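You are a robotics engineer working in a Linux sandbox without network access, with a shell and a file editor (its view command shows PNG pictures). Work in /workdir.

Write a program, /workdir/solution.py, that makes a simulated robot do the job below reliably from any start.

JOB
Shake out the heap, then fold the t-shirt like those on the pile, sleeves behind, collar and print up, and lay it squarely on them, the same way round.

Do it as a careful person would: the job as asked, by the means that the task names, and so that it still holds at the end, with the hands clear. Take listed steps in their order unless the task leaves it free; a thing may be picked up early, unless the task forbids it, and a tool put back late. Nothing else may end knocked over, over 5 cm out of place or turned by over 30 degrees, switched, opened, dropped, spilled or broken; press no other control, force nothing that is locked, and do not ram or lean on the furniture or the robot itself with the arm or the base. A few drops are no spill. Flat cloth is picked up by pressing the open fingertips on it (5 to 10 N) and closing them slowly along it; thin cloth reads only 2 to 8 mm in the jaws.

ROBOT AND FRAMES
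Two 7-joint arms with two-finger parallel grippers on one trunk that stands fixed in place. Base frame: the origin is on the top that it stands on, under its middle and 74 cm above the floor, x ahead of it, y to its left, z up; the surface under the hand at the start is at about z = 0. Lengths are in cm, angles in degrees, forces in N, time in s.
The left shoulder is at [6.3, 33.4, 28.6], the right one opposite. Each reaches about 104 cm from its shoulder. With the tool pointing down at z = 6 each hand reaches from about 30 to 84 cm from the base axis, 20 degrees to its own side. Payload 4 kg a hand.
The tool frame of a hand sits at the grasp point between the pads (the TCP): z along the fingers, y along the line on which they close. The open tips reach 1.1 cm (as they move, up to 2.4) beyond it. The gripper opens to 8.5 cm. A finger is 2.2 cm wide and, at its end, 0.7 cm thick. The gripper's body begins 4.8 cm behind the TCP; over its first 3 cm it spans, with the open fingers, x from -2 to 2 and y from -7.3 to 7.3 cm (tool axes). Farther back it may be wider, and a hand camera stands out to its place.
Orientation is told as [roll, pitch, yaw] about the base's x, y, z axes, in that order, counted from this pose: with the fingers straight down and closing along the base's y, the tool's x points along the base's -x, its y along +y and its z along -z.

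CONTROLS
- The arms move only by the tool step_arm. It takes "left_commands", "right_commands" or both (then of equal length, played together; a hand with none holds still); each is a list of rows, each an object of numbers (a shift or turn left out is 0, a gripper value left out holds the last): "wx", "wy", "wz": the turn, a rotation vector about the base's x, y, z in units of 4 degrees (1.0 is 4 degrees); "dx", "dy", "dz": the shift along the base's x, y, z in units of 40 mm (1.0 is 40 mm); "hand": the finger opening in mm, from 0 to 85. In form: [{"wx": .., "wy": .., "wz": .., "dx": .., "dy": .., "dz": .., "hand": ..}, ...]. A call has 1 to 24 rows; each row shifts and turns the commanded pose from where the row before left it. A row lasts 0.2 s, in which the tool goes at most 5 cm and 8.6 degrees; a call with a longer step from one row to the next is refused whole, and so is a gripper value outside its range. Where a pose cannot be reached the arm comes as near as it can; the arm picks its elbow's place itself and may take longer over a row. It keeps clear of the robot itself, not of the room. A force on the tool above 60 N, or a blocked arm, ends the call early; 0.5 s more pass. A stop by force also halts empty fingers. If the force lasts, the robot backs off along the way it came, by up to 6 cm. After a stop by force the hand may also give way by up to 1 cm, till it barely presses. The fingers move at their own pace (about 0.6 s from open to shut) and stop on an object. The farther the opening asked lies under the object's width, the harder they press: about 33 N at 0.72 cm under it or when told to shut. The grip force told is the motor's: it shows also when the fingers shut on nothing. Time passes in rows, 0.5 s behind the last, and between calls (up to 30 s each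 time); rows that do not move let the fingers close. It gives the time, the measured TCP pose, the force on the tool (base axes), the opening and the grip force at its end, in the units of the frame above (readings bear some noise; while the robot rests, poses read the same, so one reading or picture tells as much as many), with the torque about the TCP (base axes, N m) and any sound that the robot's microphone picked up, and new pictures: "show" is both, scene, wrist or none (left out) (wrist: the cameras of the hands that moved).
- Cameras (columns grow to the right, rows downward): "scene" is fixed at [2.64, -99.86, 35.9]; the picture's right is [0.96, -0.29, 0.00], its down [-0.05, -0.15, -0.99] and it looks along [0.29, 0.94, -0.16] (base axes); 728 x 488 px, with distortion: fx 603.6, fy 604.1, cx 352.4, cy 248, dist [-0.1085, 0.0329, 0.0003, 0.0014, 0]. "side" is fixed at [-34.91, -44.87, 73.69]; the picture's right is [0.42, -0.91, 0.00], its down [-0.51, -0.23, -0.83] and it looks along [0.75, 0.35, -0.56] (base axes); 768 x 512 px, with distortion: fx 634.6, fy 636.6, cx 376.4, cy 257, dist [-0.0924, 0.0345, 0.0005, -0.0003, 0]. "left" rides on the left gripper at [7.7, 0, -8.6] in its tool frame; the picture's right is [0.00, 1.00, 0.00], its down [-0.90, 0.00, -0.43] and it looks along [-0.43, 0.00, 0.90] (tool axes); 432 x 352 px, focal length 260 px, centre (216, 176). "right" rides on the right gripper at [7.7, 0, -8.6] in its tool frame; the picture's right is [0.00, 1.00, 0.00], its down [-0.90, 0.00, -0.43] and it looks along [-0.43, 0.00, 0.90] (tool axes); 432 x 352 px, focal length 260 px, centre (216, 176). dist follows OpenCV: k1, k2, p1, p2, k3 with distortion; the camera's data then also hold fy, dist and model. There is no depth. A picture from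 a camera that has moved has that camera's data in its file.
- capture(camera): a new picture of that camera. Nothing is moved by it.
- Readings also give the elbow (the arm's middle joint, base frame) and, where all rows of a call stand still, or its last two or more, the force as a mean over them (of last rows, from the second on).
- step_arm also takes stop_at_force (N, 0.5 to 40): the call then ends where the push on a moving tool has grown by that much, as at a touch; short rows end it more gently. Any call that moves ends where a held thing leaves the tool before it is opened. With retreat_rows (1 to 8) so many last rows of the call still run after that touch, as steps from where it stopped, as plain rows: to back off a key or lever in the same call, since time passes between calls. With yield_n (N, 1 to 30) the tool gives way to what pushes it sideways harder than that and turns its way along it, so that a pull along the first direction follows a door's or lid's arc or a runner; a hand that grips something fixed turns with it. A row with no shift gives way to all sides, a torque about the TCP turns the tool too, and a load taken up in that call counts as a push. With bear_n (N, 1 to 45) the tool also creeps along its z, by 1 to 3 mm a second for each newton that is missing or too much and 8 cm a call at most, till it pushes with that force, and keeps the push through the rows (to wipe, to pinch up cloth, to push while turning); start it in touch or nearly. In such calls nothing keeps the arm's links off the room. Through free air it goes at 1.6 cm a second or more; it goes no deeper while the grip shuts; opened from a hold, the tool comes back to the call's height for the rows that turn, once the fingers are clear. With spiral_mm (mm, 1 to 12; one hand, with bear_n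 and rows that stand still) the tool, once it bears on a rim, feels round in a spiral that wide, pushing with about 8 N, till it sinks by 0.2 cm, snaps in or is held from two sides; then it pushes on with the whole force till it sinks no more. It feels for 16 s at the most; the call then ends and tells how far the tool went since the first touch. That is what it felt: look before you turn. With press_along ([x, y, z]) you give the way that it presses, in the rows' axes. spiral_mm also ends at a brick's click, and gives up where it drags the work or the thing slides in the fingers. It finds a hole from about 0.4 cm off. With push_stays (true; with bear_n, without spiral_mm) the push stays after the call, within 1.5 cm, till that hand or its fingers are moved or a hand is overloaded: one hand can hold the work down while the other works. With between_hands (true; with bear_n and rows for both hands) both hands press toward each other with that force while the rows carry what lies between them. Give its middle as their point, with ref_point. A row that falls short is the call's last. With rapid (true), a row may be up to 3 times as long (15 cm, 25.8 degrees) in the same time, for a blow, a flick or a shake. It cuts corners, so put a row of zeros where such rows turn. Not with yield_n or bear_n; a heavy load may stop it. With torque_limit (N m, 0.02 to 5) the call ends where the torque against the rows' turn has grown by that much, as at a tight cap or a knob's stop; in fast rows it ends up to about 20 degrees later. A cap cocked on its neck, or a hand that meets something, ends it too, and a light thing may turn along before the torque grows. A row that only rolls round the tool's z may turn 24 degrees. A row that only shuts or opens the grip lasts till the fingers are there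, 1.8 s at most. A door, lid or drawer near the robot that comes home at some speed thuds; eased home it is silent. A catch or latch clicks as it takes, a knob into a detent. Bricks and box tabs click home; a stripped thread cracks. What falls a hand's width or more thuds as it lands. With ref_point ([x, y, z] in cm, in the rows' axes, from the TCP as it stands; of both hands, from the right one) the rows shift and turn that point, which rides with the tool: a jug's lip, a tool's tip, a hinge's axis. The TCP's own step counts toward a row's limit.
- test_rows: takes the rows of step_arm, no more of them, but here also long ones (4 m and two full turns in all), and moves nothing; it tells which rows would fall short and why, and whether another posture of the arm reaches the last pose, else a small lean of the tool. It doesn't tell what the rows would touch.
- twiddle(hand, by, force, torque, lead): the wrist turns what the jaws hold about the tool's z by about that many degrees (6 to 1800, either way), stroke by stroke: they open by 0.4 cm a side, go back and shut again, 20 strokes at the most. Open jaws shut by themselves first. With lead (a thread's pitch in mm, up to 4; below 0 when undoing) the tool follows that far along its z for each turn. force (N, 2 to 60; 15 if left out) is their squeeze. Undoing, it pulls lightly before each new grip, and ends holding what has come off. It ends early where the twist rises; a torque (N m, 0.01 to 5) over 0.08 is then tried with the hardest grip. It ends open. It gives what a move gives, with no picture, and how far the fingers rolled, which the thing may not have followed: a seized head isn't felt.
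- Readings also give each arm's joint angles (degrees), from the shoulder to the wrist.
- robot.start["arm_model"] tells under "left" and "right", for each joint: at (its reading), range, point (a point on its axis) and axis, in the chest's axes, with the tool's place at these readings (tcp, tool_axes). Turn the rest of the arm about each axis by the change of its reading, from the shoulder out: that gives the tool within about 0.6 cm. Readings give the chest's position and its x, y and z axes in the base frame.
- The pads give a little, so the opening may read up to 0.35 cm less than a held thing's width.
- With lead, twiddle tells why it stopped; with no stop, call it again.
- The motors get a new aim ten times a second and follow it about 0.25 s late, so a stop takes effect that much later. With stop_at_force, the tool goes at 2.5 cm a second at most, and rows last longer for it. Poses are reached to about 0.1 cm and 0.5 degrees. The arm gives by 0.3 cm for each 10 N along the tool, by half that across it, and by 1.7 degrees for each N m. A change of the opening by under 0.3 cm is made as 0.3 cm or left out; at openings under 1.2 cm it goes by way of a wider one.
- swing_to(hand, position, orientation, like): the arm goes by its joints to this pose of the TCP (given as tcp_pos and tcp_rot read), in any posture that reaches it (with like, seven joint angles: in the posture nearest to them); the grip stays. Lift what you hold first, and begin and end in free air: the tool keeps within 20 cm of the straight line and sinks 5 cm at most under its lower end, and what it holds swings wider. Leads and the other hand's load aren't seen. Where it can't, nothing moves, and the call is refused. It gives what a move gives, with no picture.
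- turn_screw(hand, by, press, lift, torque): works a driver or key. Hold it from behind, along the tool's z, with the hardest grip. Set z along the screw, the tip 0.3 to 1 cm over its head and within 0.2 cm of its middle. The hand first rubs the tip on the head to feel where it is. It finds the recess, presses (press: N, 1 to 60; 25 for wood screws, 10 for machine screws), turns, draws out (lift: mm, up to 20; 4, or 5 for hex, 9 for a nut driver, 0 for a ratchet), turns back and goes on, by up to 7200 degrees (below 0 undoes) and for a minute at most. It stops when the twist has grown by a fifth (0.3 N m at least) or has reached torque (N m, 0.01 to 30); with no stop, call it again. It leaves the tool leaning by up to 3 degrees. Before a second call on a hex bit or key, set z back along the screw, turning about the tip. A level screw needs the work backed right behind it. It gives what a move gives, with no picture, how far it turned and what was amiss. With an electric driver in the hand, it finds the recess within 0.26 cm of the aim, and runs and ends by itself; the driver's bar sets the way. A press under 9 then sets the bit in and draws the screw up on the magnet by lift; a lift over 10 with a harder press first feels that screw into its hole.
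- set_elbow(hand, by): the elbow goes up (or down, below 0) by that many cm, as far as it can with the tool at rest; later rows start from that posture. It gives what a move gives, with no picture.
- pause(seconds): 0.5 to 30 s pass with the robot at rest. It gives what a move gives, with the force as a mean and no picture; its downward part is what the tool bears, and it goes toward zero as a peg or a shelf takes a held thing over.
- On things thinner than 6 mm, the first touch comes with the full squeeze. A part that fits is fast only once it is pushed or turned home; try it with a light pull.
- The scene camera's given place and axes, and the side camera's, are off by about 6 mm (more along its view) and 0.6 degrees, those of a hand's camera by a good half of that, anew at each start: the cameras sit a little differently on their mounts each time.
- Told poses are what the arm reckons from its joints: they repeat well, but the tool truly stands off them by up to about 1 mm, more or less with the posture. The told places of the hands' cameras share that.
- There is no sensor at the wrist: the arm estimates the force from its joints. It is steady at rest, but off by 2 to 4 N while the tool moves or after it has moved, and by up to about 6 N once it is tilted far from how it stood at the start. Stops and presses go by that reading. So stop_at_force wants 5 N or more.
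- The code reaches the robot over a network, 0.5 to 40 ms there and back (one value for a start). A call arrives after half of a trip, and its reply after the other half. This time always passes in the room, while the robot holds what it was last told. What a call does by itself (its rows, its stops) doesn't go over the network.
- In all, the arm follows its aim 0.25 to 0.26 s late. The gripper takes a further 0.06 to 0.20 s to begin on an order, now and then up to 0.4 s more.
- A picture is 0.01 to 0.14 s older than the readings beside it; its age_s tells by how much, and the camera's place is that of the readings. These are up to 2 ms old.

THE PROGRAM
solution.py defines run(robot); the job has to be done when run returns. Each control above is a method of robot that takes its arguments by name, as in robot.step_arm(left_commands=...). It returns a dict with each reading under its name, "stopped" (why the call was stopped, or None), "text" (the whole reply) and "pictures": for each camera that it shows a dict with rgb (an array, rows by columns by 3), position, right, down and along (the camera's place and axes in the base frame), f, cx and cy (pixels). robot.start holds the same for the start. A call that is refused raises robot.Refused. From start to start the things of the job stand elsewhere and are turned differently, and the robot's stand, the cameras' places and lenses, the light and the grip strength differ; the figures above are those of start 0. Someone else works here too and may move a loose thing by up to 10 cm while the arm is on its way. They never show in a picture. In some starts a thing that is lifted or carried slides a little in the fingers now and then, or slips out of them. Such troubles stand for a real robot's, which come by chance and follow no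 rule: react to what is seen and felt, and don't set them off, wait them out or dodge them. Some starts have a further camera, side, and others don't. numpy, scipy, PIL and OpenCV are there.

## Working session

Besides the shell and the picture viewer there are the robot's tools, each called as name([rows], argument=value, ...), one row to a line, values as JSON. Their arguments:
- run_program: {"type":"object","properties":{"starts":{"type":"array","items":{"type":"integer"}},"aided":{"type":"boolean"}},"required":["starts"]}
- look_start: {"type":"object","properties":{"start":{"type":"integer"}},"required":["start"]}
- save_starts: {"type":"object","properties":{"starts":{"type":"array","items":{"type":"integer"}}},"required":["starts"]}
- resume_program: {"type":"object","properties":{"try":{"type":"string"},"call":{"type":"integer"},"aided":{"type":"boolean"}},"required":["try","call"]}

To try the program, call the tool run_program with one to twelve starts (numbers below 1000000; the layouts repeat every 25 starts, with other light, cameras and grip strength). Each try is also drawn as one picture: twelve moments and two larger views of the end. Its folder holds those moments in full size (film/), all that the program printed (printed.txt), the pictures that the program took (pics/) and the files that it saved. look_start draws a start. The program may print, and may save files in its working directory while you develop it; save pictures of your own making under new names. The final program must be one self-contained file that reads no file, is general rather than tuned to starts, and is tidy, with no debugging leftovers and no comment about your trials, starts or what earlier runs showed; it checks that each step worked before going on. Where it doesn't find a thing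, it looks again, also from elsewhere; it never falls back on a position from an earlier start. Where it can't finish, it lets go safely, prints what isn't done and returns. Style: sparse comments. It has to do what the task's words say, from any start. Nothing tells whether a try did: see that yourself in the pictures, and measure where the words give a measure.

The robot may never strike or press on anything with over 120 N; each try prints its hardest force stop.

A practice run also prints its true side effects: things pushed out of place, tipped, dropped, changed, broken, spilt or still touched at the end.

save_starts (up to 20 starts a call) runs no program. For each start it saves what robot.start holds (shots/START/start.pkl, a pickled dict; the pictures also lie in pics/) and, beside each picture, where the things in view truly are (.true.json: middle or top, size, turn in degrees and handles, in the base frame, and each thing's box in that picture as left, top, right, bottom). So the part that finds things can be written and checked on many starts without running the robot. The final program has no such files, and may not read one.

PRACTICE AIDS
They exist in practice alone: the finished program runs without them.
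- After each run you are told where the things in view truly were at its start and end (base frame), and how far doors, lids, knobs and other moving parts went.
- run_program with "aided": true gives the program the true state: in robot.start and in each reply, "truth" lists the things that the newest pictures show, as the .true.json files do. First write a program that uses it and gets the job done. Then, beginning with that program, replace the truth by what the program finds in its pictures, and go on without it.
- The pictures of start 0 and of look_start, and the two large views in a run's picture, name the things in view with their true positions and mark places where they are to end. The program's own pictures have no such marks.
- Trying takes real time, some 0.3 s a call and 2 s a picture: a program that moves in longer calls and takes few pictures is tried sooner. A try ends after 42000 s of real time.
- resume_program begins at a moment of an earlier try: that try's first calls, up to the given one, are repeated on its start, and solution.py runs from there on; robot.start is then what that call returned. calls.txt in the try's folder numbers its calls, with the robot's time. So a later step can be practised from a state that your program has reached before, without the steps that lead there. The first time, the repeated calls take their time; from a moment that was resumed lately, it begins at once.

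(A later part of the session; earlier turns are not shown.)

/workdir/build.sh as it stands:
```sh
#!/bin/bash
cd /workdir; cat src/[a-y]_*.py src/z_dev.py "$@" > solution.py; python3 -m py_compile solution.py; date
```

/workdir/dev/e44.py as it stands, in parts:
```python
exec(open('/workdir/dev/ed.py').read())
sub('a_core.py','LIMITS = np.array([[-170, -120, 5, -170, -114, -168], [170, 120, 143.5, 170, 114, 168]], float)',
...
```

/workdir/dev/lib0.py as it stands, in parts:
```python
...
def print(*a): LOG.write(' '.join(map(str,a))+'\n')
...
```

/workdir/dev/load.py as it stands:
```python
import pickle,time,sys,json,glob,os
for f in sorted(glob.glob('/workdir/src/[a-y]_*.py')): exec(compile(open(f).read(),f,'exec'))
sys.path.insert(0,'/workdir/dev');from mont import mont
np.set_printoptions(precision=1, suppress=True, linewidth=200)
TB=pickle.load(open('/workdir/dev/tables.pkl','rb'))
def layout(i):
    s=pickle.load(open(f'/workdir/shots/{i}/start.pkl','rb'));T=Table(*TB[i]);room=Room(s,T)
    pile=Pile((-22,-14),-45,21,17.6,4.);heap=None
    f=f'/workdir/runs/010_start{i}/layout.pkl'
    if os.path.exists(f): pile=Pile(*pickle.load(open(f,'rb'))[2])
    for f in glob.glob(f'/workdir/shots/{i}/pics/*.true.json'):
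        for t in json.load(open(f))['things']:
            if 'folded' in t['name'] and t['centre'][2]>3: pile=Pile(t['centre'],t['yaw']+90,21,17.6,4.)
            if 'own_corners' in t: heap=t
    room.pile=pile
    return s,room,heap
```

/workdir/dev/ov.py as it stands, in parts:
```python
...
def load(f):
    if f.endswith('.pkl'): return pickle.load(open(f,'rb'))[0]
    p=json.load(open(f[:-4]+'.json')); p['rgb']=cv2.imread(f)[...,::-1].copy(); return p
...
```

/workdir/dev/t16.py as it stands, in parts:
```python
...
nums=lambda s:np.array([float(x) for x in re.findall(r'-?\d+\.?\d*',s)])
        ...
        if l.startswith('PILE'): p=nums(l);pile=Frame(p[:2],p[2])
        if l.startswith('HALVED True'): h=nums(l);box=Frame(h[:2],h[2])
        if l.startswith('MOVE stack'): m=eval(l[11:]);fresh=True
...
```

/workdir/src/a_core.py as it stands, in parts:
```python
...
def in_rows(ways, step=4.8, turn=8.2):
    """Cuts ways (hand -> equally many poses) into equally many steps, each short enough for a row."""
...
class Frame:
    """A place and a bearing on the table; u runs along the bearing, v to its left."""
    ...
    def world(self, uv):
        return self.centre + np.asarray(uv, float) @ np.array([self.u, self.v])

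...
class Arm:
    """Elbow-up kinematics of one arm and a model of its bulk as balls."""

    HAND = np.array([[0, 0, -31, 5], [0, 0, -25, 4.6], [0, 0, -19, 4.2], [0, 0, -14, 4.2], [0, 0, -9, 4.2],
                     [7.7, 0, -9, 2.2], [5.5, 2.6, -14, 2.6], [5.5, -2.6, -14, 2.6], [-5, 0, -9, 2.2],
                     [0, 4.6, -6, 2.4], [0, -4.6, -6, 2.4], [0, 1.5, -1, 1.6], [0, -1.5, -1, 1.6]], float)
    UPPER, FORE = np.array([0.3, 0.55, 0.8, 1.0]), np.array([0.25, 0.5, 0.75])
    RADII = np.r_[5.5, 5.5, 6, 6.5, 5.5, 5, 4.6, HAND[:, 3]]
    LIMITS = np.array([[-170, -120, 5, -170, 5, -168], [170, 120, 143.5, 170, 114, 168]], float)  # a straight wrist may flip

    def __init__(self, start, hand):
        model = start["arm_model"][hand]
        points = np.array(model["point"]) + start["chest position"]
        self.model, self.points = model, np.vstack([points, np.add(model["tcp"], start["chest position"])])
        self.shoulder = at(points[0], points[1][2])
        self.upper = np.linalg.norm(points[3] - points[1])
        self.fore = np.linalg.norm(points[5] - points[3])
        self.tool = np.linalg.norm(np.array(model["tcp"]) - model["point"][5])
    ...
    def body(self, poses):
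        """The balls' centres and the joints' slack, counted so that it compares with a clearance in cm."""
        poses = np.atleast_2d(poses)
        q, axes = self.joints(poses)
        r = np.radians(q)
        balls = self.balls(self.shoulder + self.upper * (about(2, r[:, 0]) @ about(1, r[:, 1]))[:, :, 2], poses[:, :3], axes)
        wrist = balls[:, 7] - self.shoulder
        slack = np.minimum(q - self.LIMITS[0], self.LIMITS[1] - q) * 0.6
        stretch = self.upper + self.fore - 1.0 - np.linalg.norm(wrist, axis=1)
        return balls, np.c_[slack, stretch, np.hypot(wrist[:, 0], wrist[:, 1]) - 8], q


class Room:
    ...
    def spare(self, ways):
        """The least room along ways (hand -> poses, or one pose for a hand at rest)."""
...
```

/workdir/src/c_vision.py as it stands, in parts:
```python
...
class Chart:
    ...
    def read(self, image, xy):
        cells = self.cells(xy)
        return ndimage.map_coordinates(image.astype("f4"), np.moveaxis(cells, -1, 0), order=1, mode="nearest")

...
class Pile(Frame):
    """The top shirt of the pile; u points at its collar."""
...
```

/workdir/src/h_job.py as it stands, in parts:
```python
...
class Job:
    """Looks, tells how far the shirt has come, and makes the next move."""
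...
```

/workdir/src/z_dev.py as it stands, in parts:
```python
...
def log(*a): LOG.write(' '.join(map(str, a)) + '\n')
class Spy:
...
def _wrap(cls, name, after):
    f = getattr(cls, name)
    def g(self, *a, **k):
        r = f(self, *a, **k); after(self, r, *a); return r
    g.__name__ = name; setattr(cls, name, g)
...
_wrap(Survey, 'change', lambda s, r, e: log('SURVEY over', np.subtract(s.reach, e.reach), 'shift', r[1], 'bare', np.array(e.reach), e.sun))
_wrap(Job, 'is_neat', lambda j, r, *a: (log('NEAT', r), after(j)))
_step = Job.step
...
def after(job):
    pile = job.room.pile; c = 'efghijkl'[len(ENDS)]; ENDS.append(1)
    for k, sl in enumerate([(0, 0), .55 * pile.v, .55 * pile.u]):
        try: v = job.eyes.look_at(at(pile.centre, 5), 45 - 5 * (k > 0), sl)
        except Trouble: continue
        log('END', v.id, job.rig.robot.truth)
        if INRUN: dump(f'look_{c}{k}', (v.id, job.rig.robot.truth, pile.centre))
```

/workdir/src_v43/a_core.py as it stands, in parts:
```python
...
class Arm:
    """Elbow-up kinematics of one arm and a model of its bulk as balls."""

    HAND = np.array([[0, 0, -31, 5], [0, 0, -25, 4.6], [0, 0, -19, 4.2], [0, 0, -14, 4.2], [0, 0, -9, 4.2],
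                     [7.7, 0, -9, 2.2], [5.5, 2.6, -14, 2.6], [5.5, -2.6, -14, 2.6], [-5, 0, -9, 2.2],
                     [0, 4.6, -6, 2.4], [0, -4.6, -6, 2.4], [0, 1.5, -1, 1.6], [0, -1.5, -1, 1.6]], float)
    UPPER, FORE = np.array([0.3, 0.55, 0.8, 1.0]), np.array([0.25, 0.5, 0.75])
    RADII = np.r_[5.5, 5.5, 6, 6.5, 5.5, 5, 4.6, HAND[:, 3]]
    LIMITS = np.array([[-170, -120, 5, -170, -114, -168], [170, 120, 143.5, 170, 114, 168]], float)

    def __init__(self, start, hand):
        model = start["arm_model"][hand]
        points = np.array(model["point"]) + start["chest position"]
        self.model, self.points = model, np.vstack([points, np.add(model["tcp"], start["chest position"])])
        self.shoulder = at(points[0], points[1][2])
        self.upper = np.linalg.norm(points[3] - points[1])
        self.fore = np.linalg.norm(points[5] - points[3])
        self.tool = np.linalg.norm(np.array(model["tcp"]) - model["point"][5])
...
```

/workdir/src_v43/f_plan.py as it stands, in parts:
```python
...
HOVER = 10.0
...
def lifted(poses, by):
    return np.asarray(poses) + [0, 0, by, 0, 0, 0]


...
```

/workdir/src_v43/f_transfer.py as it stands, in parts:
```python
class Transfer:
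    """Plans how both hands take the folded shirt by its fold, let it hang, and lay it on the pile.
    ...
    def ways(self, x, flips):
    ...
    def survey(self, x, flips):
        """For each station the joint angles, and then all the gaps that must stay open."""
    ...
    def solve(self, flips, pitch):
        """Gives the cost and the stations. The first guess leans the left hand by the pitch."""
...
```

```bash
cd /workdir; cat /tmp/bash_jobs.1000/af752461dd53/rc 2>/dev/null; tail -26 /tmp/bash_jobs.1000/af752461dd53/stdout | cut -c1-200; ls -lt dev/fk | head -5; pgrep -af fake.py
```

```text
0
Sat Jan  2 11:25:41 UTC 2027
0 ([40.,  0.]), 255.0, 119)   TypeError: Job.is_neat() takes 2 positional arguments but 3 were given
1 ([37., -3.]), 135.0, 337)  tips hem s1 s-1 half stack 10 TROUBLE the shirt was not found < find_shirt  1 119s
2 ([37., 15.]), 105.0, 223)  draw tips hem s1 s-1 half stack 10 TROUBLE the shirt was not found < find_shirt  2 173s
3 ([37.,  9.]), 120.0, 144)   TypeError: Job.is_neat() takes 2 positional arguments but 3 were given
4 ([31.,  0.]), 285.0, 189)   TypeError: Job.is_neat() takes 2 positional arguments but 3 were given
5 ([43., -6.]), 270.0, 118)   TypeError: Job.is_neat() takes 2 positional arguments but 3 were given
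6 ([40.,  0.]), 255.0, 129)   TypeError: Job.is_neat() takes 2 positional arguments but 3 were given
7 ([31.,  0.]), 285.0, 190)   TypeError: Job.is_neat() takes 2 positional arguments but 3 were given
8 ([40., 15.]), 120.0, 139)   TypeError: Job.is_neat() takes 2 positional arguments but 3 were given
9 ([37., 12.]), 120.0, 146)   TypeError: Job.is_neat() takes 2 positional arguments but 3 were given
10 ([37., -9.]), 150.0, 164)   TypeError: Job.is_neat() takes 2 positional arguments but 3 were given
11 ([40.,  0.]), 255.0, 158)   TypeError: Job.is_neat() takes 2 positional arguments but 3 were given
12 ([37., 12.]), 120.0, 128)   TypeError: Job.is_neat() takes 2 positional arguments but 3 were given
13 ([31.,  3.]), 285.0, 256)   TypeError: Job.is_neat() takes 2 positional arguments but 3 were given
14 ([40.,  0.]), 255.0, 143)   TypeError: Job.is_neat() takes 2 positional arguments but 3 were given
15 ([34., -9.]), 255.0, 227)   TypeError: Job.is_neat() takes 2 positional arguments but 3 were given
16 ([31.,  0.]), 285.0, 192)   TypeError: Job.is_neat() takes 2 positional arguments but 3 were given
17 ([ 37., -15.]), 255.0, 179)   TypeError: Job.is_neat() takes 2 positional arguments but 3 were given
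18 ([37., 12.]), 120.0, 125)   TypeError: Job.is_neat() takes 2 positional arguments but 3 were given
19 ([34.,  9.]), 120.0, 139)   TypeError: Job.is_neat() takes 2 positional arguments but 3 were given
20 ([34.,  9.]), 120.0, 138)   TypeError: Job.is_neat() takes 2 positional arguments but 3 were given
21 ([37., 12.]), 120.0, 123)   TypeError: Job.is_neat() takes 2 positional arguments but 3 were given
22 ([34.,  9.]), 120.0, 153)   TypeError: Job.is_neat() takes 2 positional arguments but 3 were given
23 ([43., -3.]), 270.0, 114)   TypeError: Job.is_neat() takes 2 positional arguments but 3 were given
24 ([37.,  9.]), 120.0, 133)   TypeError: Job.is_neat() takes 2 positional arguments but 3 were given
total 100
-rw-r--r-- 1 agent agent 3582 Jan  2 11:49 24.txt
-rw-r--r-- 1 agent agent 3731 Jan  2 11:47 22.txt
-rw-r--r-- 1 agent agent 3578 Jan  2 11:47 23.txt
-rw-r--r-- 1 agent agent 3580 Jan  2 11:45 21.txt
```

```bash
cd /workdir && python3 - <<'E'
s=open('src/z_dev.py').read()
s=s.replace("_wrap(Job, 'is_neat', lambda j, r, *a: (log('NEAT', r), after(j)))","_isneat = Job.is_neat\nJob.is_neat = lambda j, *a: _isneat(*a)\n_wrap(Job, 'is_neat', lambda j, r, *a: (log('NEAT', r), after(j)))")
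open('src/z_dev.py','w').write(s)
s=open('dev/t16.py').read()
s=s.replace("if l.startswith('HALVED True'): h=nums(l);box=Frame(h[:2],h[2])","if l.startswith(('HALVED True','HALVED (')): h=nums(l.replace('float64',''));box=Frame(h[:2],h[2]);h=h[3:] if 'box' in l else h")
open('dev/t16.py','w').write(s)
E
grep -h TROUBLE dev/fk/*.txt | cut -c1-80 | sort | uniq -c; for i in 1 10 13 ; do grep -h "^MOVE\|^FRAME" dev/fk/$i.txt | cut -c1-150; done; echo "MOST_MOVES = 16" > dev/m16.py; ./build.sh dev/m16.py; cat dev/story.py
```

```text
     20 TROUBLE the shirt was not found < find_shirt
FRAME (array([34., -6.]), 165.0, 370)
MOVE tips {'r': ([11.5, -17.8, 2.7, -3.2], [11.9, -22.9, 3.5]), 'l': ([-7.9, -16.7, 2.7, -3.2], [23.3, 19.7, 3.5])}
FRAME (array([37., -3.]), 135.0, 337)
MOVE hem {'r': ([41.6, -23.1, 2.7, 75.0], [39.2, -26.9, 3.0]), 'l': ([49.2, 5.1, 2.7, -105.0], [60.9, -5.2, 3.0])}
MOVE side 1 {'r': ([40.5, -27.6, 2.7, 135.0], [49.9, -18.2, 3.3]), 'l': ([15.2, -5.2, 2.7, 315.0], [25.6, 5.2, 3.3])}
MOVE side -1 {'r': ([61.6, -6.5, 2.7, 314.8], [51.8, -16.2, 3.3]), 'l': ([39.1, 18.7, 2.7, 294.8], [28.6, 8.4, 3.3])}
MOVE half {'r': ([18.3, 5.3, 2.7, 406.6], [48.0, -22.7, 4.5]), 'l': ([28.6, 15.6, 2.7, 406.6], [57.7, -11.9, 4.5])}
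MOVE stack {'l': ([43.9, 1.0, 2.5, 46.0], [43.4, 1.2, 12.4]), 'r': ([33.5, -9.4, 2.7, 46.4], [31.7, -8.1, 12.8])}
FRAME (array([37., -9.]), 150.0, 164)
MOVE tips {'r': ([11.6, -19.6, 2.7, -3.4], [11.3, -19.6, 3.5]), 'l': ([-6.2, -11.9, 2.7, -23.4], [33.3, 18.6, 3.5])}
FRAME (array([37., -9.]), 150.0, 164)
MOVE hem {'r': ([39.9, -27.5, 2.7, 60.1], [45.4, -31.5, 3.0]), 'l': ([54.4, -2.3, 2.7, -119.9], [60.7, -5.0, 3.0])}
MOVE side 1 {'r': ([46.7, -31.8, 2.7, 150.0], [53.3, -20.4, 3.3]), 'l': ([16.6, -16.9, 2.7, 330.0], [24.0, -4.2, 3.3])}
MOVE side -1 {'r': ([61.7, -6.2, 2.7, 509.6], [54.7, -18.0, 3.3]), 'l': ([33.4, 12.6, 2.7, 329.6], [25.9, -0.1, 3.3])}
MOVE half {'r': ([16.7, -5.8, 2.7, 621.4], [52.7, -25.4, 4.5]), 'l': ([23.8, 6.9, 2.7, 421.4], [59.4, -12.5, 4.5])}
MOVE stack {'l': ([42.7, -3.4, 2.5, -120.8], [17.5, -43.4, 16.5]), 'r': ([35.3, -16.2, 2.6, -119.0], [26.9, -53.9, 17.2])}
FRAME (array([31.,  3.]), 285.0, 256)
MOVE tips {'r': ([24.3, -11.1, 2.7, -6.1], [56.7, -7.7, 3.5]), 'l': ([5.1, -9.0, 2.7, 153.9], [14.1, -19.1, 3.5])}
FRAME (array([31.,  3.]), 285.0, 256)
MOVE hem {'l': ([42.0, 18.2, 2.7, 195.0], [41.0, 24.8, 3.0]), 'r': ([13.9, 10.7, 2.7, 15.0], [11.4, 16.9, 3.0])}
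MOVE side 1 {'l': ([40.3, 26.0, 2.7, -95.1], [27.2, 22.5, 3.3]), 'r': ([51.0, -6.0, 2.7, -75.1], [36.5, -9.8, 3.3])}
MOVE side -1 {'l': ([11.6, 18.4, 2.7, 304.8], [25.1, 22.0, 3.3]), 'r': ([18.4, -14.8, 2.7, 104.8], [32.9, -10.9, 3.3])}
MOVE half {'l': ([42.9, -13.7, 2.7, 373.2], [33.6, 25.6, 4.5]), 'r': ([28.9, -17.3, 2.7, 193.2], [19.6, 22.6, 4.5])}
MOVE stack {'l': ([23.5, 3.1, 2.6, -164.9], [25.6, -40.2, 17.4]), 'r': ([37.5, 6.9, 2.6, 15.0], [35.2, -50.9, 17.4])}
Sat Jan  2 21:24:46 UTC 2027
# story.py RUN [starts]: one line per look
import sys,glob,re
for d in sorted(glob.glob(f'/workdir/runs/{int(sys.argv[1]):03d}_start*'),key=lambda d:int(d.split('start')[-1].split('_')[0])):
    n=d.split('start')[-1]
    if len(sys.argv)>2 and n not in sys.argv[2].split(','): continue
    o=[]
    for l in open(d+'/log.txt'):
        if l.startswith('LOOK'): m=re.match(r'LOOK (\d+) area (\d+) sun (\d+)',l);o.append(f' |{m[1]}:A{m[2]}'+(f'/s{m[3]}' if int(m[3])>3 else ''))
        elif l.startswith('SPREAD'): o.append(' S'+re.match(r'SPREAD (\[[^]]*\])',l)[1].replace(' ',''))
        elif l.startswith('MOVE'): o.append(' '+l[5:l.index('{')].strip().replace(' ',''))
        elif l.startswith('FRAME'): m=re.findall(r'-?\d+',l.replace('.0','').replace('64',''));o.append(' F'+(','.join(m[:3]) if m else 'none'))
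        elif l.startswith('TROUBLE'): o.append(' !'+l[8:].split('<')[0].strip().replace('the shirt has been ','').replace('the ','')[:60])
        elif l.startswith('SURVEY'): o.append(' '+l[7:l.index('bare')].replace('  ',' '))
        elif 'stack>pinch' in l and '/' in l and ' w0.' in l: o.append(' w'+'/'.join(re.findall(r' w(0\.\d+)',l)))
        elif l.startswith('NEAT'): o.append(' '+l.strip())
        elif l.startswith('CRASH'): o.append(' CRASH')
        elif l.startswith('#') and 'stopped' in l and 'stretch' not in l: o.append(' ['+l.split()[0]+' stop]')
    print(n+''.join(o))
```

```bash
cd /workdir && for i in 1 2; do grep -v "^TROUBLE\|^LOOK\|^SPREAD" dev/fk/$i.txt | cut -c1-170; done; for i in $(seq 0 24); do echo $i $(grep "MOVE stack" dev/fk/$i.txt | cut -c12-150); done
```

```text
TABLE [13.3 58.7] 44.0
PILE [ 28.2 -40.7] [36.8 22.3 18.6  4.5]
FRAME (array([34., -6.]), 165.0, 370)
MOVE tips {'r': ([11.5, -17.8, 2.7, -3.2], [11.9, -22.9, 3.5]), 'l': ([-7.9, -16.7, 2.7, -3.2], [23.3, 19.7, 3.5])}
FRAME (array([37., -3.]), 135.0, 337)
MOVE hem {'r': ([41.6, -23.1, 2.7, 75.0], [39.2, -26.9, 3.0]), 'l': ([49.2, 5.1, 2.7, -105.0], [60.9, -5.2, 3.0])}
MOVE side 1 {'r': ([40.5, -27.6, 2.7, 135.0], [49.9, -18.2, 3.3]), 'l': ([15.2, -5.2, 2.7, 315.0], [25.6, 5.2, 3.3])}
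MOVE side -1 {'r': ([61.6, -6.5, 2.7, 314.8], [51.8, -16.2, 3.3]), 'l': ([39.1, 18.7, 2.7, 294.8], [28.6, 8.4, 3.3])}
MOVE half {'r': ([18.3, 5.3, 2.7, 406.6], [48.0, -22.7, 4.5]), 'l': ([28.6, 15.6, 2.7, 406.6], [57.7, -11.9, 4.5])}
HALVED (array([ 45., -11.]), 314.8) box (array([ 45. , -11.1]), 314) [21.4 18.  98.2] [-3.4 -0. ]
PILE [ 28.2 -40.7] [38.1 22.2 18.4  4.5]
MOVE stack {'l': ([43.9, 1.0, 2.5, 46.0], [43.4, 1.2, 12.4]), 'r': ([33.5, -9.4, 2.7, 46.4], [31.7, -8.1, 12.8])}
Not done: the shirt is not folded and on the pile. the shirt was not found
HISTORY ['tips', 'hem', 'side 1', 'side -1', 'half', 'stack']
1 119s
TABLE [80.9 11. ] -45.0
PILE [-23.2 -12. ] [-19.1  22.1  18.5   4.4]
MOVE draw {'r': ([16.9, 20.5, 2.7, 287.8], [37.6, 27.1, 3.5])}
FRAME (array([31.,  6.]), 105.0, 252)
MOVE tips {'r': ([14.1, 4.0, 2.7, 45.8], [5.3, 16.7, 3.5]), 'l': ([36.8, 27.4, 2.7, -134.2], [47.9, 28.1, 3.5])}
FRAME (array([37., 15.]), 105.0, 223)
MOVE hem {'r': ([19.9, -9.1, 2.7, 14.8], [27.0, -6.8, 3.0]), 'l': ([48.1, -1.7, 2.7, -165.2], [56.6, 1.1, 3.0])}
MOVE side 1 {'r': ([27.8, -8.1, 2.7, 105.0], [40.6, -4.6, 3.3]), 'l': ([17.0, 23.9, 2.7, 285.0], [31.3, 27.8, 3.3])}
MOVE side -1 {'r': ([56.5, -0.4, 2.7, 464.8], [43.1, -3.9, 3.3]), 'l': ([49.6, 32.9, 2.7, 284.8], [35.3, 29.1, 3.3])}
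MOVE half {'r': ([25.2, 31.7, 2.7, 533.4], [34.4, -7.1, 4.5]), 'l': ([39.1, 35.3, 2.7, 373.4], [48.5, -3.9, 4.5])}
HALVED (array([39.9,  4. ]), 285.1) box (array([39.9,  4. ]), 285) [21.2 18.  99. ] [-3.3 -0. ]
PILE [-23.3 -12. ] [-17.9  22.2  18.6   4.5]
MOVE stack {'l': ([44.5, 14.8, 2.6, 14.7], [44.0, 17.0, 12.8]), 'r': ([30.5, 11.2, 2.6, -165.4], [30.0, 12.9, 12.8])}
Not done: the shirt is not folded and on the pile. the shirt was not found
HISTORY ['draw', 'tips', 'hem', 'side 1', 'side -1', 'half', 'stack']
2 173s
0 {'l': ([33.4, 4.0, 2.6, -17.4], [7.7, -51.9, 15.7]), 'r': ([47.8, 0.0, 2.5, -15.1], [8.5, -67.3, 17.3])}
1 {'l': ([43.9, 1.0, 2.5, 46.0], [43.4, 1.2, 12.4]), 'r': ([33.5, -9.4, 2.7, 46.4], [31.7, -8.1, 12.8])}
2 {'l': ([44.5, 14.8, 2.6, 14.7], [44.0, 17.0, 12.8]), 'r': ([30.5, 11.2, 2.6, -165.4], [30.0, 12.9, 12.8])}
3 {'l': ([44.7, 11.0, 2.5, 28.6], [-17.1, -7.0, 16.8]), 'r': ([32.1, 3.8, 2.7, -150.0], [-30.9, -11.2, 17.3])}
4 {'l': ([23.1, 0.0, 2.5, 15.0], [27.1, -38.0, 17.2]), 'r': ([37.7, 3.9, 2.6, 14.9], [33.4, -51.8, 17.2])}
5 {'l': ([35.2, -3.9, 2.5, -1.5], [9.0, -51.4, 15.9]), 'r': ([50.2, -3.9, 2.6, -0.1], [10.3, -66.5, 17.3])}
6 {'l': ([33.4, 3.9, 2.6, -15.1], [11.3, -46.1, 16.0]), 'r': ([47.8, 0.1, 2.5, -14.8], [5.5, -61.0, 17.2])}
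7 {'l': ([23.1, -0.1, 2.5, 15.4], [24.4, -36.8, 17.2]), 'r': ([37.7, 3.9, 2.6, 15.3], [30.3, -50.8, 17.2])}
8 {'l': ([47.8, 17.1, 2.5, -150.3], [-18.3, -7.0, 16.6]), 'r': ([34.8, 9.6, 2.6, -149.9], [-32.1, -12.5, 17.3])}
9 {'l': ([44.4, 13.9, 2.6, -147.4], [-19.3, -1.3, 16.1]), 'r': ([31.5, 6.4, 2.5, -150.1], [-31.0, -9.6, 17.2])}
10 {'l': ([42.7, -3.4, 2.5, -120.8], [17.5, -43.4, 16.5]), 'r': ([35.3, -16.2, 2.6, -119.0], [26.9, -53.9, 17.2])}
11 {'l': ([33.4, 3.9, 2.6, -15.2], [4.3, -52.1, 16.0]), 'r': ([47.8, 0.0, 2.5, -15.2], [6.9, -67.0, 17.1])}
12 {'l': ([44.6, 14.1, 2.5, -149.6], [-15.2, -4.8, 16.7]), 'r': ([31.7, 6.4, 2.6, -149.0], [-28.6, -11.0, 17.1])}
13 {'l': ([23.5, 3.1, 2.6, -164.9], [25.6, -40.2, 17.4]), 'r': ([37.5, 6.9, 2.6, 15.0], [35.2, -50.9, 17.4])}
14 {'l': ([33.3, 3.8, 2.6, -14.6], [4.0, -52.8, 16.0]), 'r': ([47.8, 0.1, 2.5, -14.6], [6.0, -68.0, 17.2])}
15 {'l': ([27.4, -5.1, 2.6, 164.7], [26.6, -50.4, 16.8]), 'r': ([41.3, -8.8, 2.7, -14.9], [36.7, -61.1, 17.4])}
16 {'l': ([23.4, 0.1, 2.6, -164.6], [26.8, -41.6, 17.3]), 'r': ([37.4, 4.0, 2.6, 15.4], [36.9, -51.8, 17.4])}
17 {'l': ([29.7, -10.9, 2.3, -14.6], [30.5, -49.9, 16.8]), 'r': ([44.2, -14.8, 2.7, -15.0], [35.8, -64.2, 17.4])}
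18 {'l': ([44.4, 13.9, 2.6, -149.4], [-21.6, -5.9, 16.2]), 'r': ([31.5, 6.4, 2.5, -150.3], [-29.4, -17.9, 17.3])}
19 {'l': ([41.6, 11.0, 2.6, 28.9], [-16.9, -8.2, 16.9]), 'r': ([29.1, 3.8, 2.7, -149.9], [-30.3, -13.5, 17.4])}
20 {'l': ([41.4, 10.9, 2.6, 28.5], [-15.6, -7.0, 16.8]), 'r': ([28.9, 3.6, 2.7, -149.8], [-29.2, -11.8, 17.2])}
21 {'l': ([44.5, 13.9, 2.6, -149.5], [-21.8, -6.7, 16.3]), 'r': ([31.6, 6.4, 2.6, -150.2], [-29.0, -19.0, 17.3])}
22 {'l': ([41.5, 10.9, 2.6, -150.3], [-26.0, -7.1, 15.6]), 'r': ([28.6, 3.5, 2.6, -150.4], [-32.4, -19.6, 17.4])}
23 {'l': ([35.1, -1.0, 2.4, 1.6], [12.5, -46.0, 16.3]), 'r': ([50.1, -0.9, 2.7, 0.4], [7.6, -60.6, 17.3])}
24 {'l': ([44.5, 11.0, 2.5, -149.8], [-19.7, -5.2, 16.3]), 'r': ([31.6, 3.6, 2.6, -150.2], [-31.1, -13.9, 17.2])}
```

```bash
cd /workdir && cat > dev/t20.py <<'E'
exec(open('/workdir/dev/load.py').read())
for n,pile,grips in((1,Pile((28.2,-40.7),38.1,22.2,18.4,4.5),[(43.9,1.0),(33.5,-9.4)]),(2,Pile((-23.3,-12),-17.9,22.2,18.6,4.5),[(44.5,14.8),(30.5,11.2)])):
    st,room,_=layout(n);room.pile=pile;g=np.array(grips);g=g.mean(0)+(g-g.mean(0))*13/np.linalg.norm(g[0]-g[1])
    for lim in(5,-114):
        Arm.LIMITS[0,4]=lim
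        T=Transfer(room,g,Frame(pile.world((-9.5,.3)),pile.angle),pile.top);res=[]
        for pitch,flips in itertools.product((0,30,45,60,75,90),itertools.product((0,1),repeat=2)):
            cost,x=T.solve(flips,pitch);ways=T.ways(x,flips);b=T.survey(np.linspace(x[:-1],x[1:],4).reshape(-1,10),flips)
            whole=in_rows({h:np.vstack([lifted(w[0],HOVER),w]) for h,w in ways.items()})
            res.append((cost,pitch,flips,b[:,12:-1].min(),np.unravel_index(b[:,12:-1].argmin(),b[:,12:-1].shape),room.spare(whole),b[:,[4,10]].min(0),b[:,[4,10]].max(0)))
        print('layout',n,'lim',lim)
        for r in sorted(res,key=lambda r:r[0])[:4]: print('  %.0f'%r[0],r[1],r[2],'%.1f'%r[3],int(r[4][0])%20,int(r[4][1]),'spare %.1f'%r[5],r[6],r[7])
E
python3 dev/t20.py
```

```text
layout 1 lim 5
  67 30 (0, 1) -0.3 0 80 spare -0.3 [36.4 10.8] [67.5 81.5]
  93 60 (0, 1) -8.2 0 52 spare -50.0 [34.5 -8.7] [71.7 81.9]
  94 0 (0, 1) -1.2 0 80 spare -50.0 [34.8  5.6] [73.1 87.8]
  99 45 (0, 1) -1.3 0 80 spare -50.0 [37.3  4.9] [72.1 80.6]
layout 1 lim -114
  25 30 (0, 0) 0.5 0 80 spare -2.5 [46.5  1.1] [68.1 77.7]
  25 0 (0, 0) 0.5 0 80 spare -2.2 [45.2  1.2] [68.8 81. ]
  26 45 (0, 0) 0.5 0 80 spare -2.5 [45.6  1.2] [71.3 77.6]
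  26 60 (1, 1) 0.9 0 83 spare 0.9 [ 44.7 -10.1] [76.6 82.1]
layout 2 lim 5
  55 0 (0, 0) -10.2 14 95 spare -8.8 [20.5 27.4] [87.1 81.4]
  61 30 (0, 0) -8.9 15 95 spare -9.0 [12.2 26.6] [86.5 79.6]
  67 0 (0, 1) -9.7 14 95 spare -7.9 [19.6 25. ] [92.7 87.9]
  119 45 (0, 1) -10.6 17 95 spare -50.0 [ 5.9 23.9] [89.8 82.4]
layout 2 lim -114
  55 0 (0, 0) -10.2 14 95 spare -8.8 [20.5 27.4] [87.1 81.4]
  56 30 (0, 0) -8.9 15 95 spare -7.6 [-30.6  27. ] [87. 80.]
  62 90 (0, 0) 0.1 15 15 spare 0.2 [47.5 24.4] [84.  79.8]
  63 75 (0, 0) -0.0 15 15 spare 0.1 [46.5 24.4] [82.7 80. ]
```

```bash
cd /workdir && cat dev/ed.py && python3 - <<'E'
exec(open('dev/ed.py').read())
s=open('src/a_core.py').read()
s=s.replace("    LIMITS = np.array([[-170, -120, 5, -170, 5, -168], [170, 120, 143.5, 170, 114, 168]], float)  # a straight wrist may flip\n","    LIMITS = np.array([[-170, -120, 5, -170, -114, -168], [170, 120, 143.5, 170, 114, 168]], float)\n")
s=s.replace("""        return balls, np.c_[slack, stretch, np.hypot(wrist[:, 0], wrist[:, 1]) - 8], q""","""        bent = np.maximum(0.6 * (q[:, 4] - 5), -1)  # a straight wrist may flip, so it is a last resort
        return balls, np.c_[slack, stretch, bent, np.hypot(wrist[:, 0], wrist[:, 1]) - 8], q""")
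open('src/a_core.py','w').write(s)
E
sed -i 's/for lim in(5,-114)/for lim in(-114,)/;s/\[:4\]: print/[:7]: print/' dev/t20.py; python3 dev/t20.py
```

```text
def sub(f,a,b):
    f='/workdir/src/'+f if '/' not in f else f
    s=open(f).read();assert s.count(a)==1,(f,a,s.count(a));open(f,'w').write(s.replace(a,b,1))
def cut(f,a,b,new):
    f='/workdir/src/'+f if '/' not in f else f
    s=open(f).read();i=s.index(a);j=s.index(b,i) if b else len(s);open(f,'w').write(s[:i]+new+s[j:])
layout 1 lim -114
  33 45 (0, 0) -0.0 0 82 spare -0.9 [44.6  6. ] [69.4 76. ]
  56 60 (1, 1) -1.0 0 56 spare -1.0 [45.2 -8.9] [81.4 80.7]
  58 30 (0, 0) -1.0 0 56 spare -1.0 [39.3  2.8] [70.6 78.4]
  58 0 (0, 0) -1.0 0 56 spare -1.0 [39.5  2.8] [70.6 81.8]
  107 45 (0, 1) -1.0 0 56 spare -50.0 [ 33.8 -17.8] [77.8 85.9]
  108 30 (0, 1) -1.0 0 56 spare -50.0 [ 32.8 -17.8] [77.9 86.9]
  112 0 (0, 1) -1.0 0 56 spare -50.0 [ 36.8 -17.8] [77.8 89.2]
layout 2 lim -114
  55 0 (0, 0) -10.2 14 97 spare -8.8 [20.5 27.4] [87.1 81.4]
  62 90 (0, 0) 0.1 15 15 spare 0.2 [47.5 24.4] [84.  79.8]
  63 75 (0, 0) -0.0 15 15 spare 0.1 [46.5 24.4] [82.7 80. ]
  67 0 (0, 1) -9.7 14 97 spare -7.9 [19.6 25. ] [92.7 87.9]
  69 75 (0, 1) -0.1 15 15 spare -0.1 [53.4 24.3] [87.1 81.6]
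  72 90 (0, 1) 0.0 15 15 spare -0.0 [54.6 23.9] [91.  81.4]
  94 90 (1, 0) -1.5 15 77 spare -1.6 [35.6 25.7] [95.7 77.8]
```

```bash
cd /workdir && ./build.sh dev/m16.py && (python3 dev/fake.py 1 | tail -3 | cut -c1-200 & python3 dev/fake.py 2 | tail -3 | cut -c1-200; wait)
```

```text
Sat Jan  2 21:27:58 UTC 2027
NEAT True
HISTORY ['tips', 'hem', 'side 1', 'side -1', 'half', 'stack']
1 112s
NEAT True
HISTORY ['draw', 'tips', 'hem', 'side 1', 'side -1', 'half', 'stack']
2 147s
```

run_program(starts=[801,810,809,812,814,800,802,813,815,817,820,822], aided=true)

```text
start 801: the program ran to its end; ended at 394 s after 190 calls; force stops 0; side effects: none; picture: runs/044_start801/film.png
truly, at the start (base frame, cm): rumpled teal t-shirt middle [1.0, -16.6, 3.2], its own corners (two of the hem, then the upper outer ends) [[-3.3, -23.3, 0.1], [0.3, -17.0, 0.1], [11.9, -18.4, 0.1], [-8.5, -16.5, 0.1]], the middle of its top edge [7.8, -11.1, 0.5], 20% lying open; folded teal t-shirt middle [28.1, -40.4, 3.6], turned -51.0 degrees; folded teal t-shirt middle [28.1, -40.7, 1.5], turned -53.0 degrees; shirt board middle [27.7, -40.3, 0.3], turned -52.0 degrees
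truly, at the end (base frame, cm): rumpled teal t-shirt middle [26.1, -40.2, 6.0], its own corners (two of the hem, then the upper outer ends) [[31.5, -35.7, 7.1], [31.6, -37.2, 6.2], [32.5, -42.1, 6.3], [29.0, -31.7, 5.2]], the middle of its top edge [35.4, -33.3, 4.8], 27% lying open; folded teal t-shirt middle [28.1, -40.4, 3.6], turned -51.0 degrees; folded teal t-shirt middle [28.1, -40.7, 1.5], turned -53.0 degrees; shirt board middle [27.7, -40.3, 0.3], turned -52.0 degrees

start 810: the program ran to its end; ended at 847 s after 395 calls; force stops 0; side effects: none; picture: runs/044_start810/film.png
truly, at the start (base frame, cm): rumpled teal t-shirt middle [2.1, -14.9, 3.2], its own corners (two of the hem, then the upper outer ends) [[-4.2, -19.7, 0.1], [1.4, -15.0, 0.1], [11.8, -20.3, 0.1], [-6.7, -11.6, 0.1]], the middle of its top edge [10.4, -12.1, 0.5], 21% lying open; folded teal t-shirt middle [26.5, -41.4, 3.6], turned -37.0 degrees; folded teal t-shirt middle [26.0, -40.9, 1.5], turned -40.0 degrees; shirt board middle [26.1, -41.5, 0.3], turned -39.0 degrees
truly, at the end (base frame, cm): rumpled teal t-shirt middle [25.2, -43.1, 6.3], its own corners (two of the hem, then the upper outer ends) [[29.4, -37.4, 6.2], [29.9, -38.7, 6.3], [30.4, -44.4, 5.8], [21.9, -38.0, 5.7]], the middle of its top edge [31.8, -33.0, 4.8], 27% lying open; folded teal t-shirt middle [26.5, -41.4, 3.6], turned -37.0 degrees; folded teal t-shirt middle [26.0, -40.9, 1.5], turned -40.0 degrees; shirt board middle [26.1, -41.5, 0.3], turned -39.0 degrees

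start 809: the program ran to its end; ended at 483 s after 228 calls; force stops 0; side effects: none; picture: runs/044_start809/film.png
truly, at the start (base frame, cm): rumpled teal t-shirt middle [17.0, 12.8, 3.2], its own corners (two of the hem, then the upper outer ends) [[10.4, 17.2, 0.1], [16.7, 13.5, 0.1], [15.0, 1.9, 0.1], [17.2, 22.3, 0.1]], the middle of its top edge [22.3, 5.9, 0.5], 21% lying open
truly, at the end (base frame, cm): rumpled teal t-shirt middle [-20.5, -10.6, 6.0], its own corners (two of the hem, then the upper outer ends) [[-13.7, -13.6, 6.1], [-15.5, -15.6, 6.3], [-20.9, -19.3, 6.0], [-14.7, -7.5, 6.3]], the middle of its top edge [-12.4, -18.2, 4.8], 28% lying open; folded teal t-shirt middle [-19.4, -10.9, 3.6], turned -135.0 degrees; folded teal t-shirt middle [-19.3, -10.6, 1.5], turned -137.0 degrees; shirt board middle [-19.4, -10.5, 0.3], turned -136.0 degrees

start 812: the program ran to its end; ended at 660 s after 319 calls; force stops 0; side effects: none; picture: runs/044_start812/film.png
truly, at the start (base frame, cm): rumpled teal t-shirt middle [12.7, 14.4, 3.2], its own corners (two of the hem, then the upper outer ends) [[5.3, 17.2, 0.1], [12.3, 15.0, 0.1], [13.3, 3.3, 0.1], [10.8, 23.6, 0.1]], the middle of its top edge [19.5, 8.9, 0.5], 20% lying open
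truly, at the end (base frame, cm): rumpled teal t-shirt middle [-17.9, -13.1, 6.1], its own corners (two of the hem, then the upper outer ends) [[-13.6, -18.9, 5.6], [-14.6, -18.1, 6.0], [-21.3, -21.5, 5.4], [-10.8, -14.4, 6.1]], the middle of its top edge [-11.4, -22.8, 4.8], 27% lying open; folded teal t-shirt middle [-17.6, -14.2, 3.6], turned -148.0 degrees; folded teal t-shirt middle [-17.7, -14.0, 1.5], turned -150.0 degrees; shirt board middle [-17.5, -13.8, 0.3], turned -149.0 degrees

start 814: the program ran to its end; ended at 413 s after 194 calls; force stops 0; side effects: none; picture: runs/044_start814/film.png
truly, at the start (base frame, cm): rumpled teal t-shirt middle [26.1, -9.4, 3.2], its own corners (two of the hem, then the upper outer ends) [[18.2, -8.8, 0.1], [25.5, -9.0, 0.1], [29.6, -19.9, 0.1], [21.8, -1.0, 0.1]], the middle of its top edge [34.1, -12.9, 0.5], 21% lying open
truly, at the end (base frame, cm): rumpled teal t-shirt middle [11.8, -56.6, 6.0], its own corners (two of the hem, then the upper outer ends) [[17.4, -51.6, 5.6], [19.7, -53.3, 5.6], [14.0, -56.7, 5.6], [10.5, -47.9, 6.3]], the middle of its top edge [22.2, -54.2, 4.8], 28% lying open; folded teal t-shirt middle [13.2, -56.4, 3.6], turned -76.0 degrees; folded teal t-shirt middle [13.1, -55.4, 1.5], turned -79.0 degrees; shirt board middle [12.8, -56.1, 0.3], turned -77.0 degrees

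start 800: the program ran to its end; ended at 547 s after 239 calls; force stops 0; side effects: none; picture: runs/044_start800/film.png
truly, at the start (base frame, cm): rumpled teal t-shirt middle [24.1, -11.3, 3.2], its own corners (two of the hem, then the upper outer ends) [[16.2, -11.8, 0.1], [23.4, -10.9, 0.1], [29.1, -21.1, 0.1], [18.5, -3.6, 0.1]], the middle of its top edge [32.5, -13.5, 0.5], 21% lying open; folded teal t-shirt middle [15.7, -56.9, 3.6], turned -79.0 degrees; folded teal t-shirt middle [15.7, -56.0, 1.5], turned -82.0 degrees; shirt board middle [15.4, -56.6, 0.3], turned -80.0 degrees
truly, at the end (base frame, cm): rumpled teal t-shirt middle [14.6, -57.8, 6.1], its own corners (two of the hem, then the upper outer ends) [[22.3, -54.4, 5.6], [22.1, -57.0, 7.2], [18.8, -64.0, 6.4], [18.8, -53.8, 5.6]], the middle of its top edge [24.5, -57.2, 4.8], 26% lying open; folded teal t-shirt middle [15.7, -56.9, 3.6], turned -79.0 degrees; folded teal t-shirt middle [15.7, -56.0, 1.5], turned -82.0 degrees; shirt board middle [15.4, -56.7, 0.3], turned -80.0 degrees

start 802: the program ran to its end; ended at 440 s after 212 calls; force stops 0; side effects: none; picture: runs/044_start802/film.png
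truly, at the start (base frame, cm): rumpled teal t-shirt middle [13.8, 12.1, 3.2], its own corners (two of the hem, then the upper outer ends) [[9.0, 18.5, 0.1], [13.7, 12.9, 0.1], [8.3, 2.6, 0.1], [17.2, 21.0, 0.1]], the middle of its top edge [16.6, 3.9, 0.5], 21% lying open
truly, at the end (base frame, cm): rumpled teal t-shirt middle [-24.3, -12.3, 6.1], its own corners (two of the hem, then the upper outer ends) [[-16.5, -13.7, 6.3], [-19.2, -17.4, 6.1], [-26.0, -21.8, 5.6], [-19.2, -9.3, 5.9]], the middle of its top edge [-13.8, -17.3, 4.8], 28% lying open; folded teal t-shirt middle [-23.2, -12.2, 3.6], turned -111.0 degrees; folded teal t-shirt middle [-23.4, -11.9, 1.5], turned -113.0 degrees; shirt board middle [-23.4, -11.8, 0.3], turned -112.0 degrees

start 813: the program ran to its end; ended at 408 s after 197 calls; force stops 0; side effects: none; picture: runs/044_start813/film.png
truly, at the start (base frame, cm): rumpled teal t-shirt middle [13.9, -9.2, 3.2], its own corners (two of the hem, then the upper outer ends) [[9.2, -15.6, 0.1], [13.2, -9.5, 0.1], [24.7, -11.7, 0.1], [4.5, -8.6, 0.1]], the middle of its top edge [21.0, -4.2, 0.5], 21% lying open; folded teal t-shirt middle [37.0, -39.0, 3.6], turned -43.0 degrees; folded teal t-shirt middle [36.6, -38.8, 1.5], turned -46.0 degrees; shirt board middle [36.6, -39.0, 0.3], turned -45.0 degrees
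truly, at the end (base frame, cm): rumpled teal t-shirt middle [35.1, -39.9, 6.0], its own corners (two of the hem, then the upper outer ends) [[36.9, -34.7, 5.3], [39.5, -35.3, 5.1], [39.9, -38.4, 6.2], [34.2, -32.9, 6.0]], the middle of its top edge [44.7, -32.1, 4.9], 31% lying open; folded teal t-shirt middle [37.0, -39.0, 3.6], turned -43.0 degrees; folded teal t-shirt middle [36.6, -38.8, 1.5], turned -46.0 degrees; shirt board middle [36.6, -39.0, 0.3], turned -45.0 degrees

start 815: the program ran to its end; ended at 383 s after 177 calls; force stops 0; side effects: none; picture: runs/044_start815/film.png
truly, at the start (base frame, cm): rumpled teal t-shirt middle [6.2, -18.6, 3.2], its own corners (two of the hem, then the upper outer ends) [[1.7, -25.2, 0.1], [5.5, -19.0, 0.1], [17.0, -20.8, 0.1], [-3.3, -18.3, 0.1]], the middle of its top edge [13.1, -13.4, 0.5], 20% lying open; folded teal t-shirt middle [38.8, -49.6, 3.6], turned -42.0 degrees; folded teal t-shirt middle [38.4, -49.3, 1.5], turned -44.0 degrees; shirt board middle [38.3, -49.6, 0.3], turned -43.0 degrees
truly, at the end (base frame, cm): rumpled teal t-shirt middle [37.5, -50.6, 6.0], its own corners (two of the hem, then the upper outer ends) [[41.7, -44.4, 6.8], [42.5, -46.6, 6.4], [44.4, -51.7, 5.6], [35.9, -42.6, 5.5]], the middle of its top edge [45.8, -42.9, 4.8], 28% lying open; folded teal t-shirt middle [38.8, -49.7, 3.6], turned -42.0 degrees; folded teal t-shirt middle [38.4, -49.4, 1.5], turned -45.0 degrees; shirt board middle [38.4, -49.7, 0.3], turned -43.0 degrees

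start 817: the program ran to its end; ended at 358 s after 174 calls; force stops 0; side effects: none; picture: runs/044_start817/film.png
truly, at the start (base frame, cm): rumpled teal t-shirt middle [19.7, -21.1, 3.2], its own corners (two of the hem, then the upper outer ends) [[13.8, -26.4, 0.1], [19.0, -21.3, 0.1], [29.7, -25.9, 0.1], [10.7, -18.5, 0.1]], the middle of its top edge [27.8, -17.8, 0.5], 21% lying open; folded teal t-shirt middle [42.3, -55.2, 3.6], turned -69.0 degrees; folded teal t-shirt middle [41.6, -54.7, 1.5], turned -72.0 degrees; shirt board middle [42.0, -55.0, 0.3], turned -70.0 degrees
truly, at the end (base frame, cm): rumpled teal t-shirt middle [40.1, -55.3, 6.2], its own corners (two of the hem, then the upper outer ends) [[46.6, -50.6, 6.1], [47.7, -52.4, 6.6], [36.0, -64.4, 6.0], [40.0, -49.7, 6.5]], the middle of its top edge [50.8, -51.7, 4.8], 26% lying open; folded teal t-shirt middle [42.3, -55.2, 3.6], turned -69.0 degrees; folded teal t-shirt middle [41.6, -54.7, 1.5], turned -72.0 degrees; shirt board middle [42.0, -55.0, 0.3], turned -70.0 degrees

start 820: the program ran to its end; ended at 544 s after 293 calls; force stops 0; side effects: none; picture: runs/044_start820/film.png
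truly, at the start (base frame, cm): rumpled teal t-shirt middle [14.2, 4.9, 3.2], its own corners (two of the hem, then the upper outer ends) [[7.6, 9.3, 0.1], [13.8, 5.6, 0.1], [12.1, -6.0, 0.1], [14.5, 14.3, 0.1]], the middle of its top edge [19.4, -2.1, 0.5], 20% lying open
truly, at the end (base frame, cm): rumpled teal t-shirt middle [-20.5, -15.0, 6.2], its own corners (two of the hem, then the upper outer ends) [[-18.8, -20.6, 5.5], [-18.8, -23.5, 6.5], [-27.5, -16.2, 5.4], [-12.2, -17.2, 6.8]], the middle of its top edge [-18.0, -25.5, 4.8], 26% lying open; folded teal t-shirt middle [-19.6, -16.9, 3.6], turned -157.0 degrees; folded teal t-shirt middle [-19.2, -16.2, 1.5], turned -159.0 degrees; shirt board middle [-19.4, -16.5, 0.3], turned -158.0 degrees

start 822: the program ran to its end; ended at 458 s after 209 calls; force stops 0; side effects: none; picture: runs/044_start822/film.png
truly, at the start (base frame, cm): rumpled teal t-shirt middle [14.9, 5.9, 3.2], its own corners (two of the hem, then the upper outer ends) [[9.2, 11.5, 0.1], [14.7, 6.6, 0.1], [10.9, -4.4, 0.1], [16.9, 15.2, 0.1]], the middle of its top edge [18.8, -1.8, 0.5], 21% lying open
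truly, at the end (base frame, cm): rumpled teal t-shirt middle [-23.4, -14.1, 6.2], its own corners (two of the hem, then the upper outer ends) [[-16.7, -14.3, 6.2], [-18.4, -14.6, 5.5], [-22.2, -21.8, 5.5], [-17.1, -6.6, 5.6]], the middle of its top edge [-12.7, -17.0, 4.8], 26% lying open; folded teal t-shirt middle [-21.5, -15.2, 3.6], turned -103.0 degrees; folded teal t-shirt middle [-21.9, -15.0, 1.5], turned -106.0 degrees; shirt board middle [-21.7, -14.9, 0.3], turned -105.0 degrees
```

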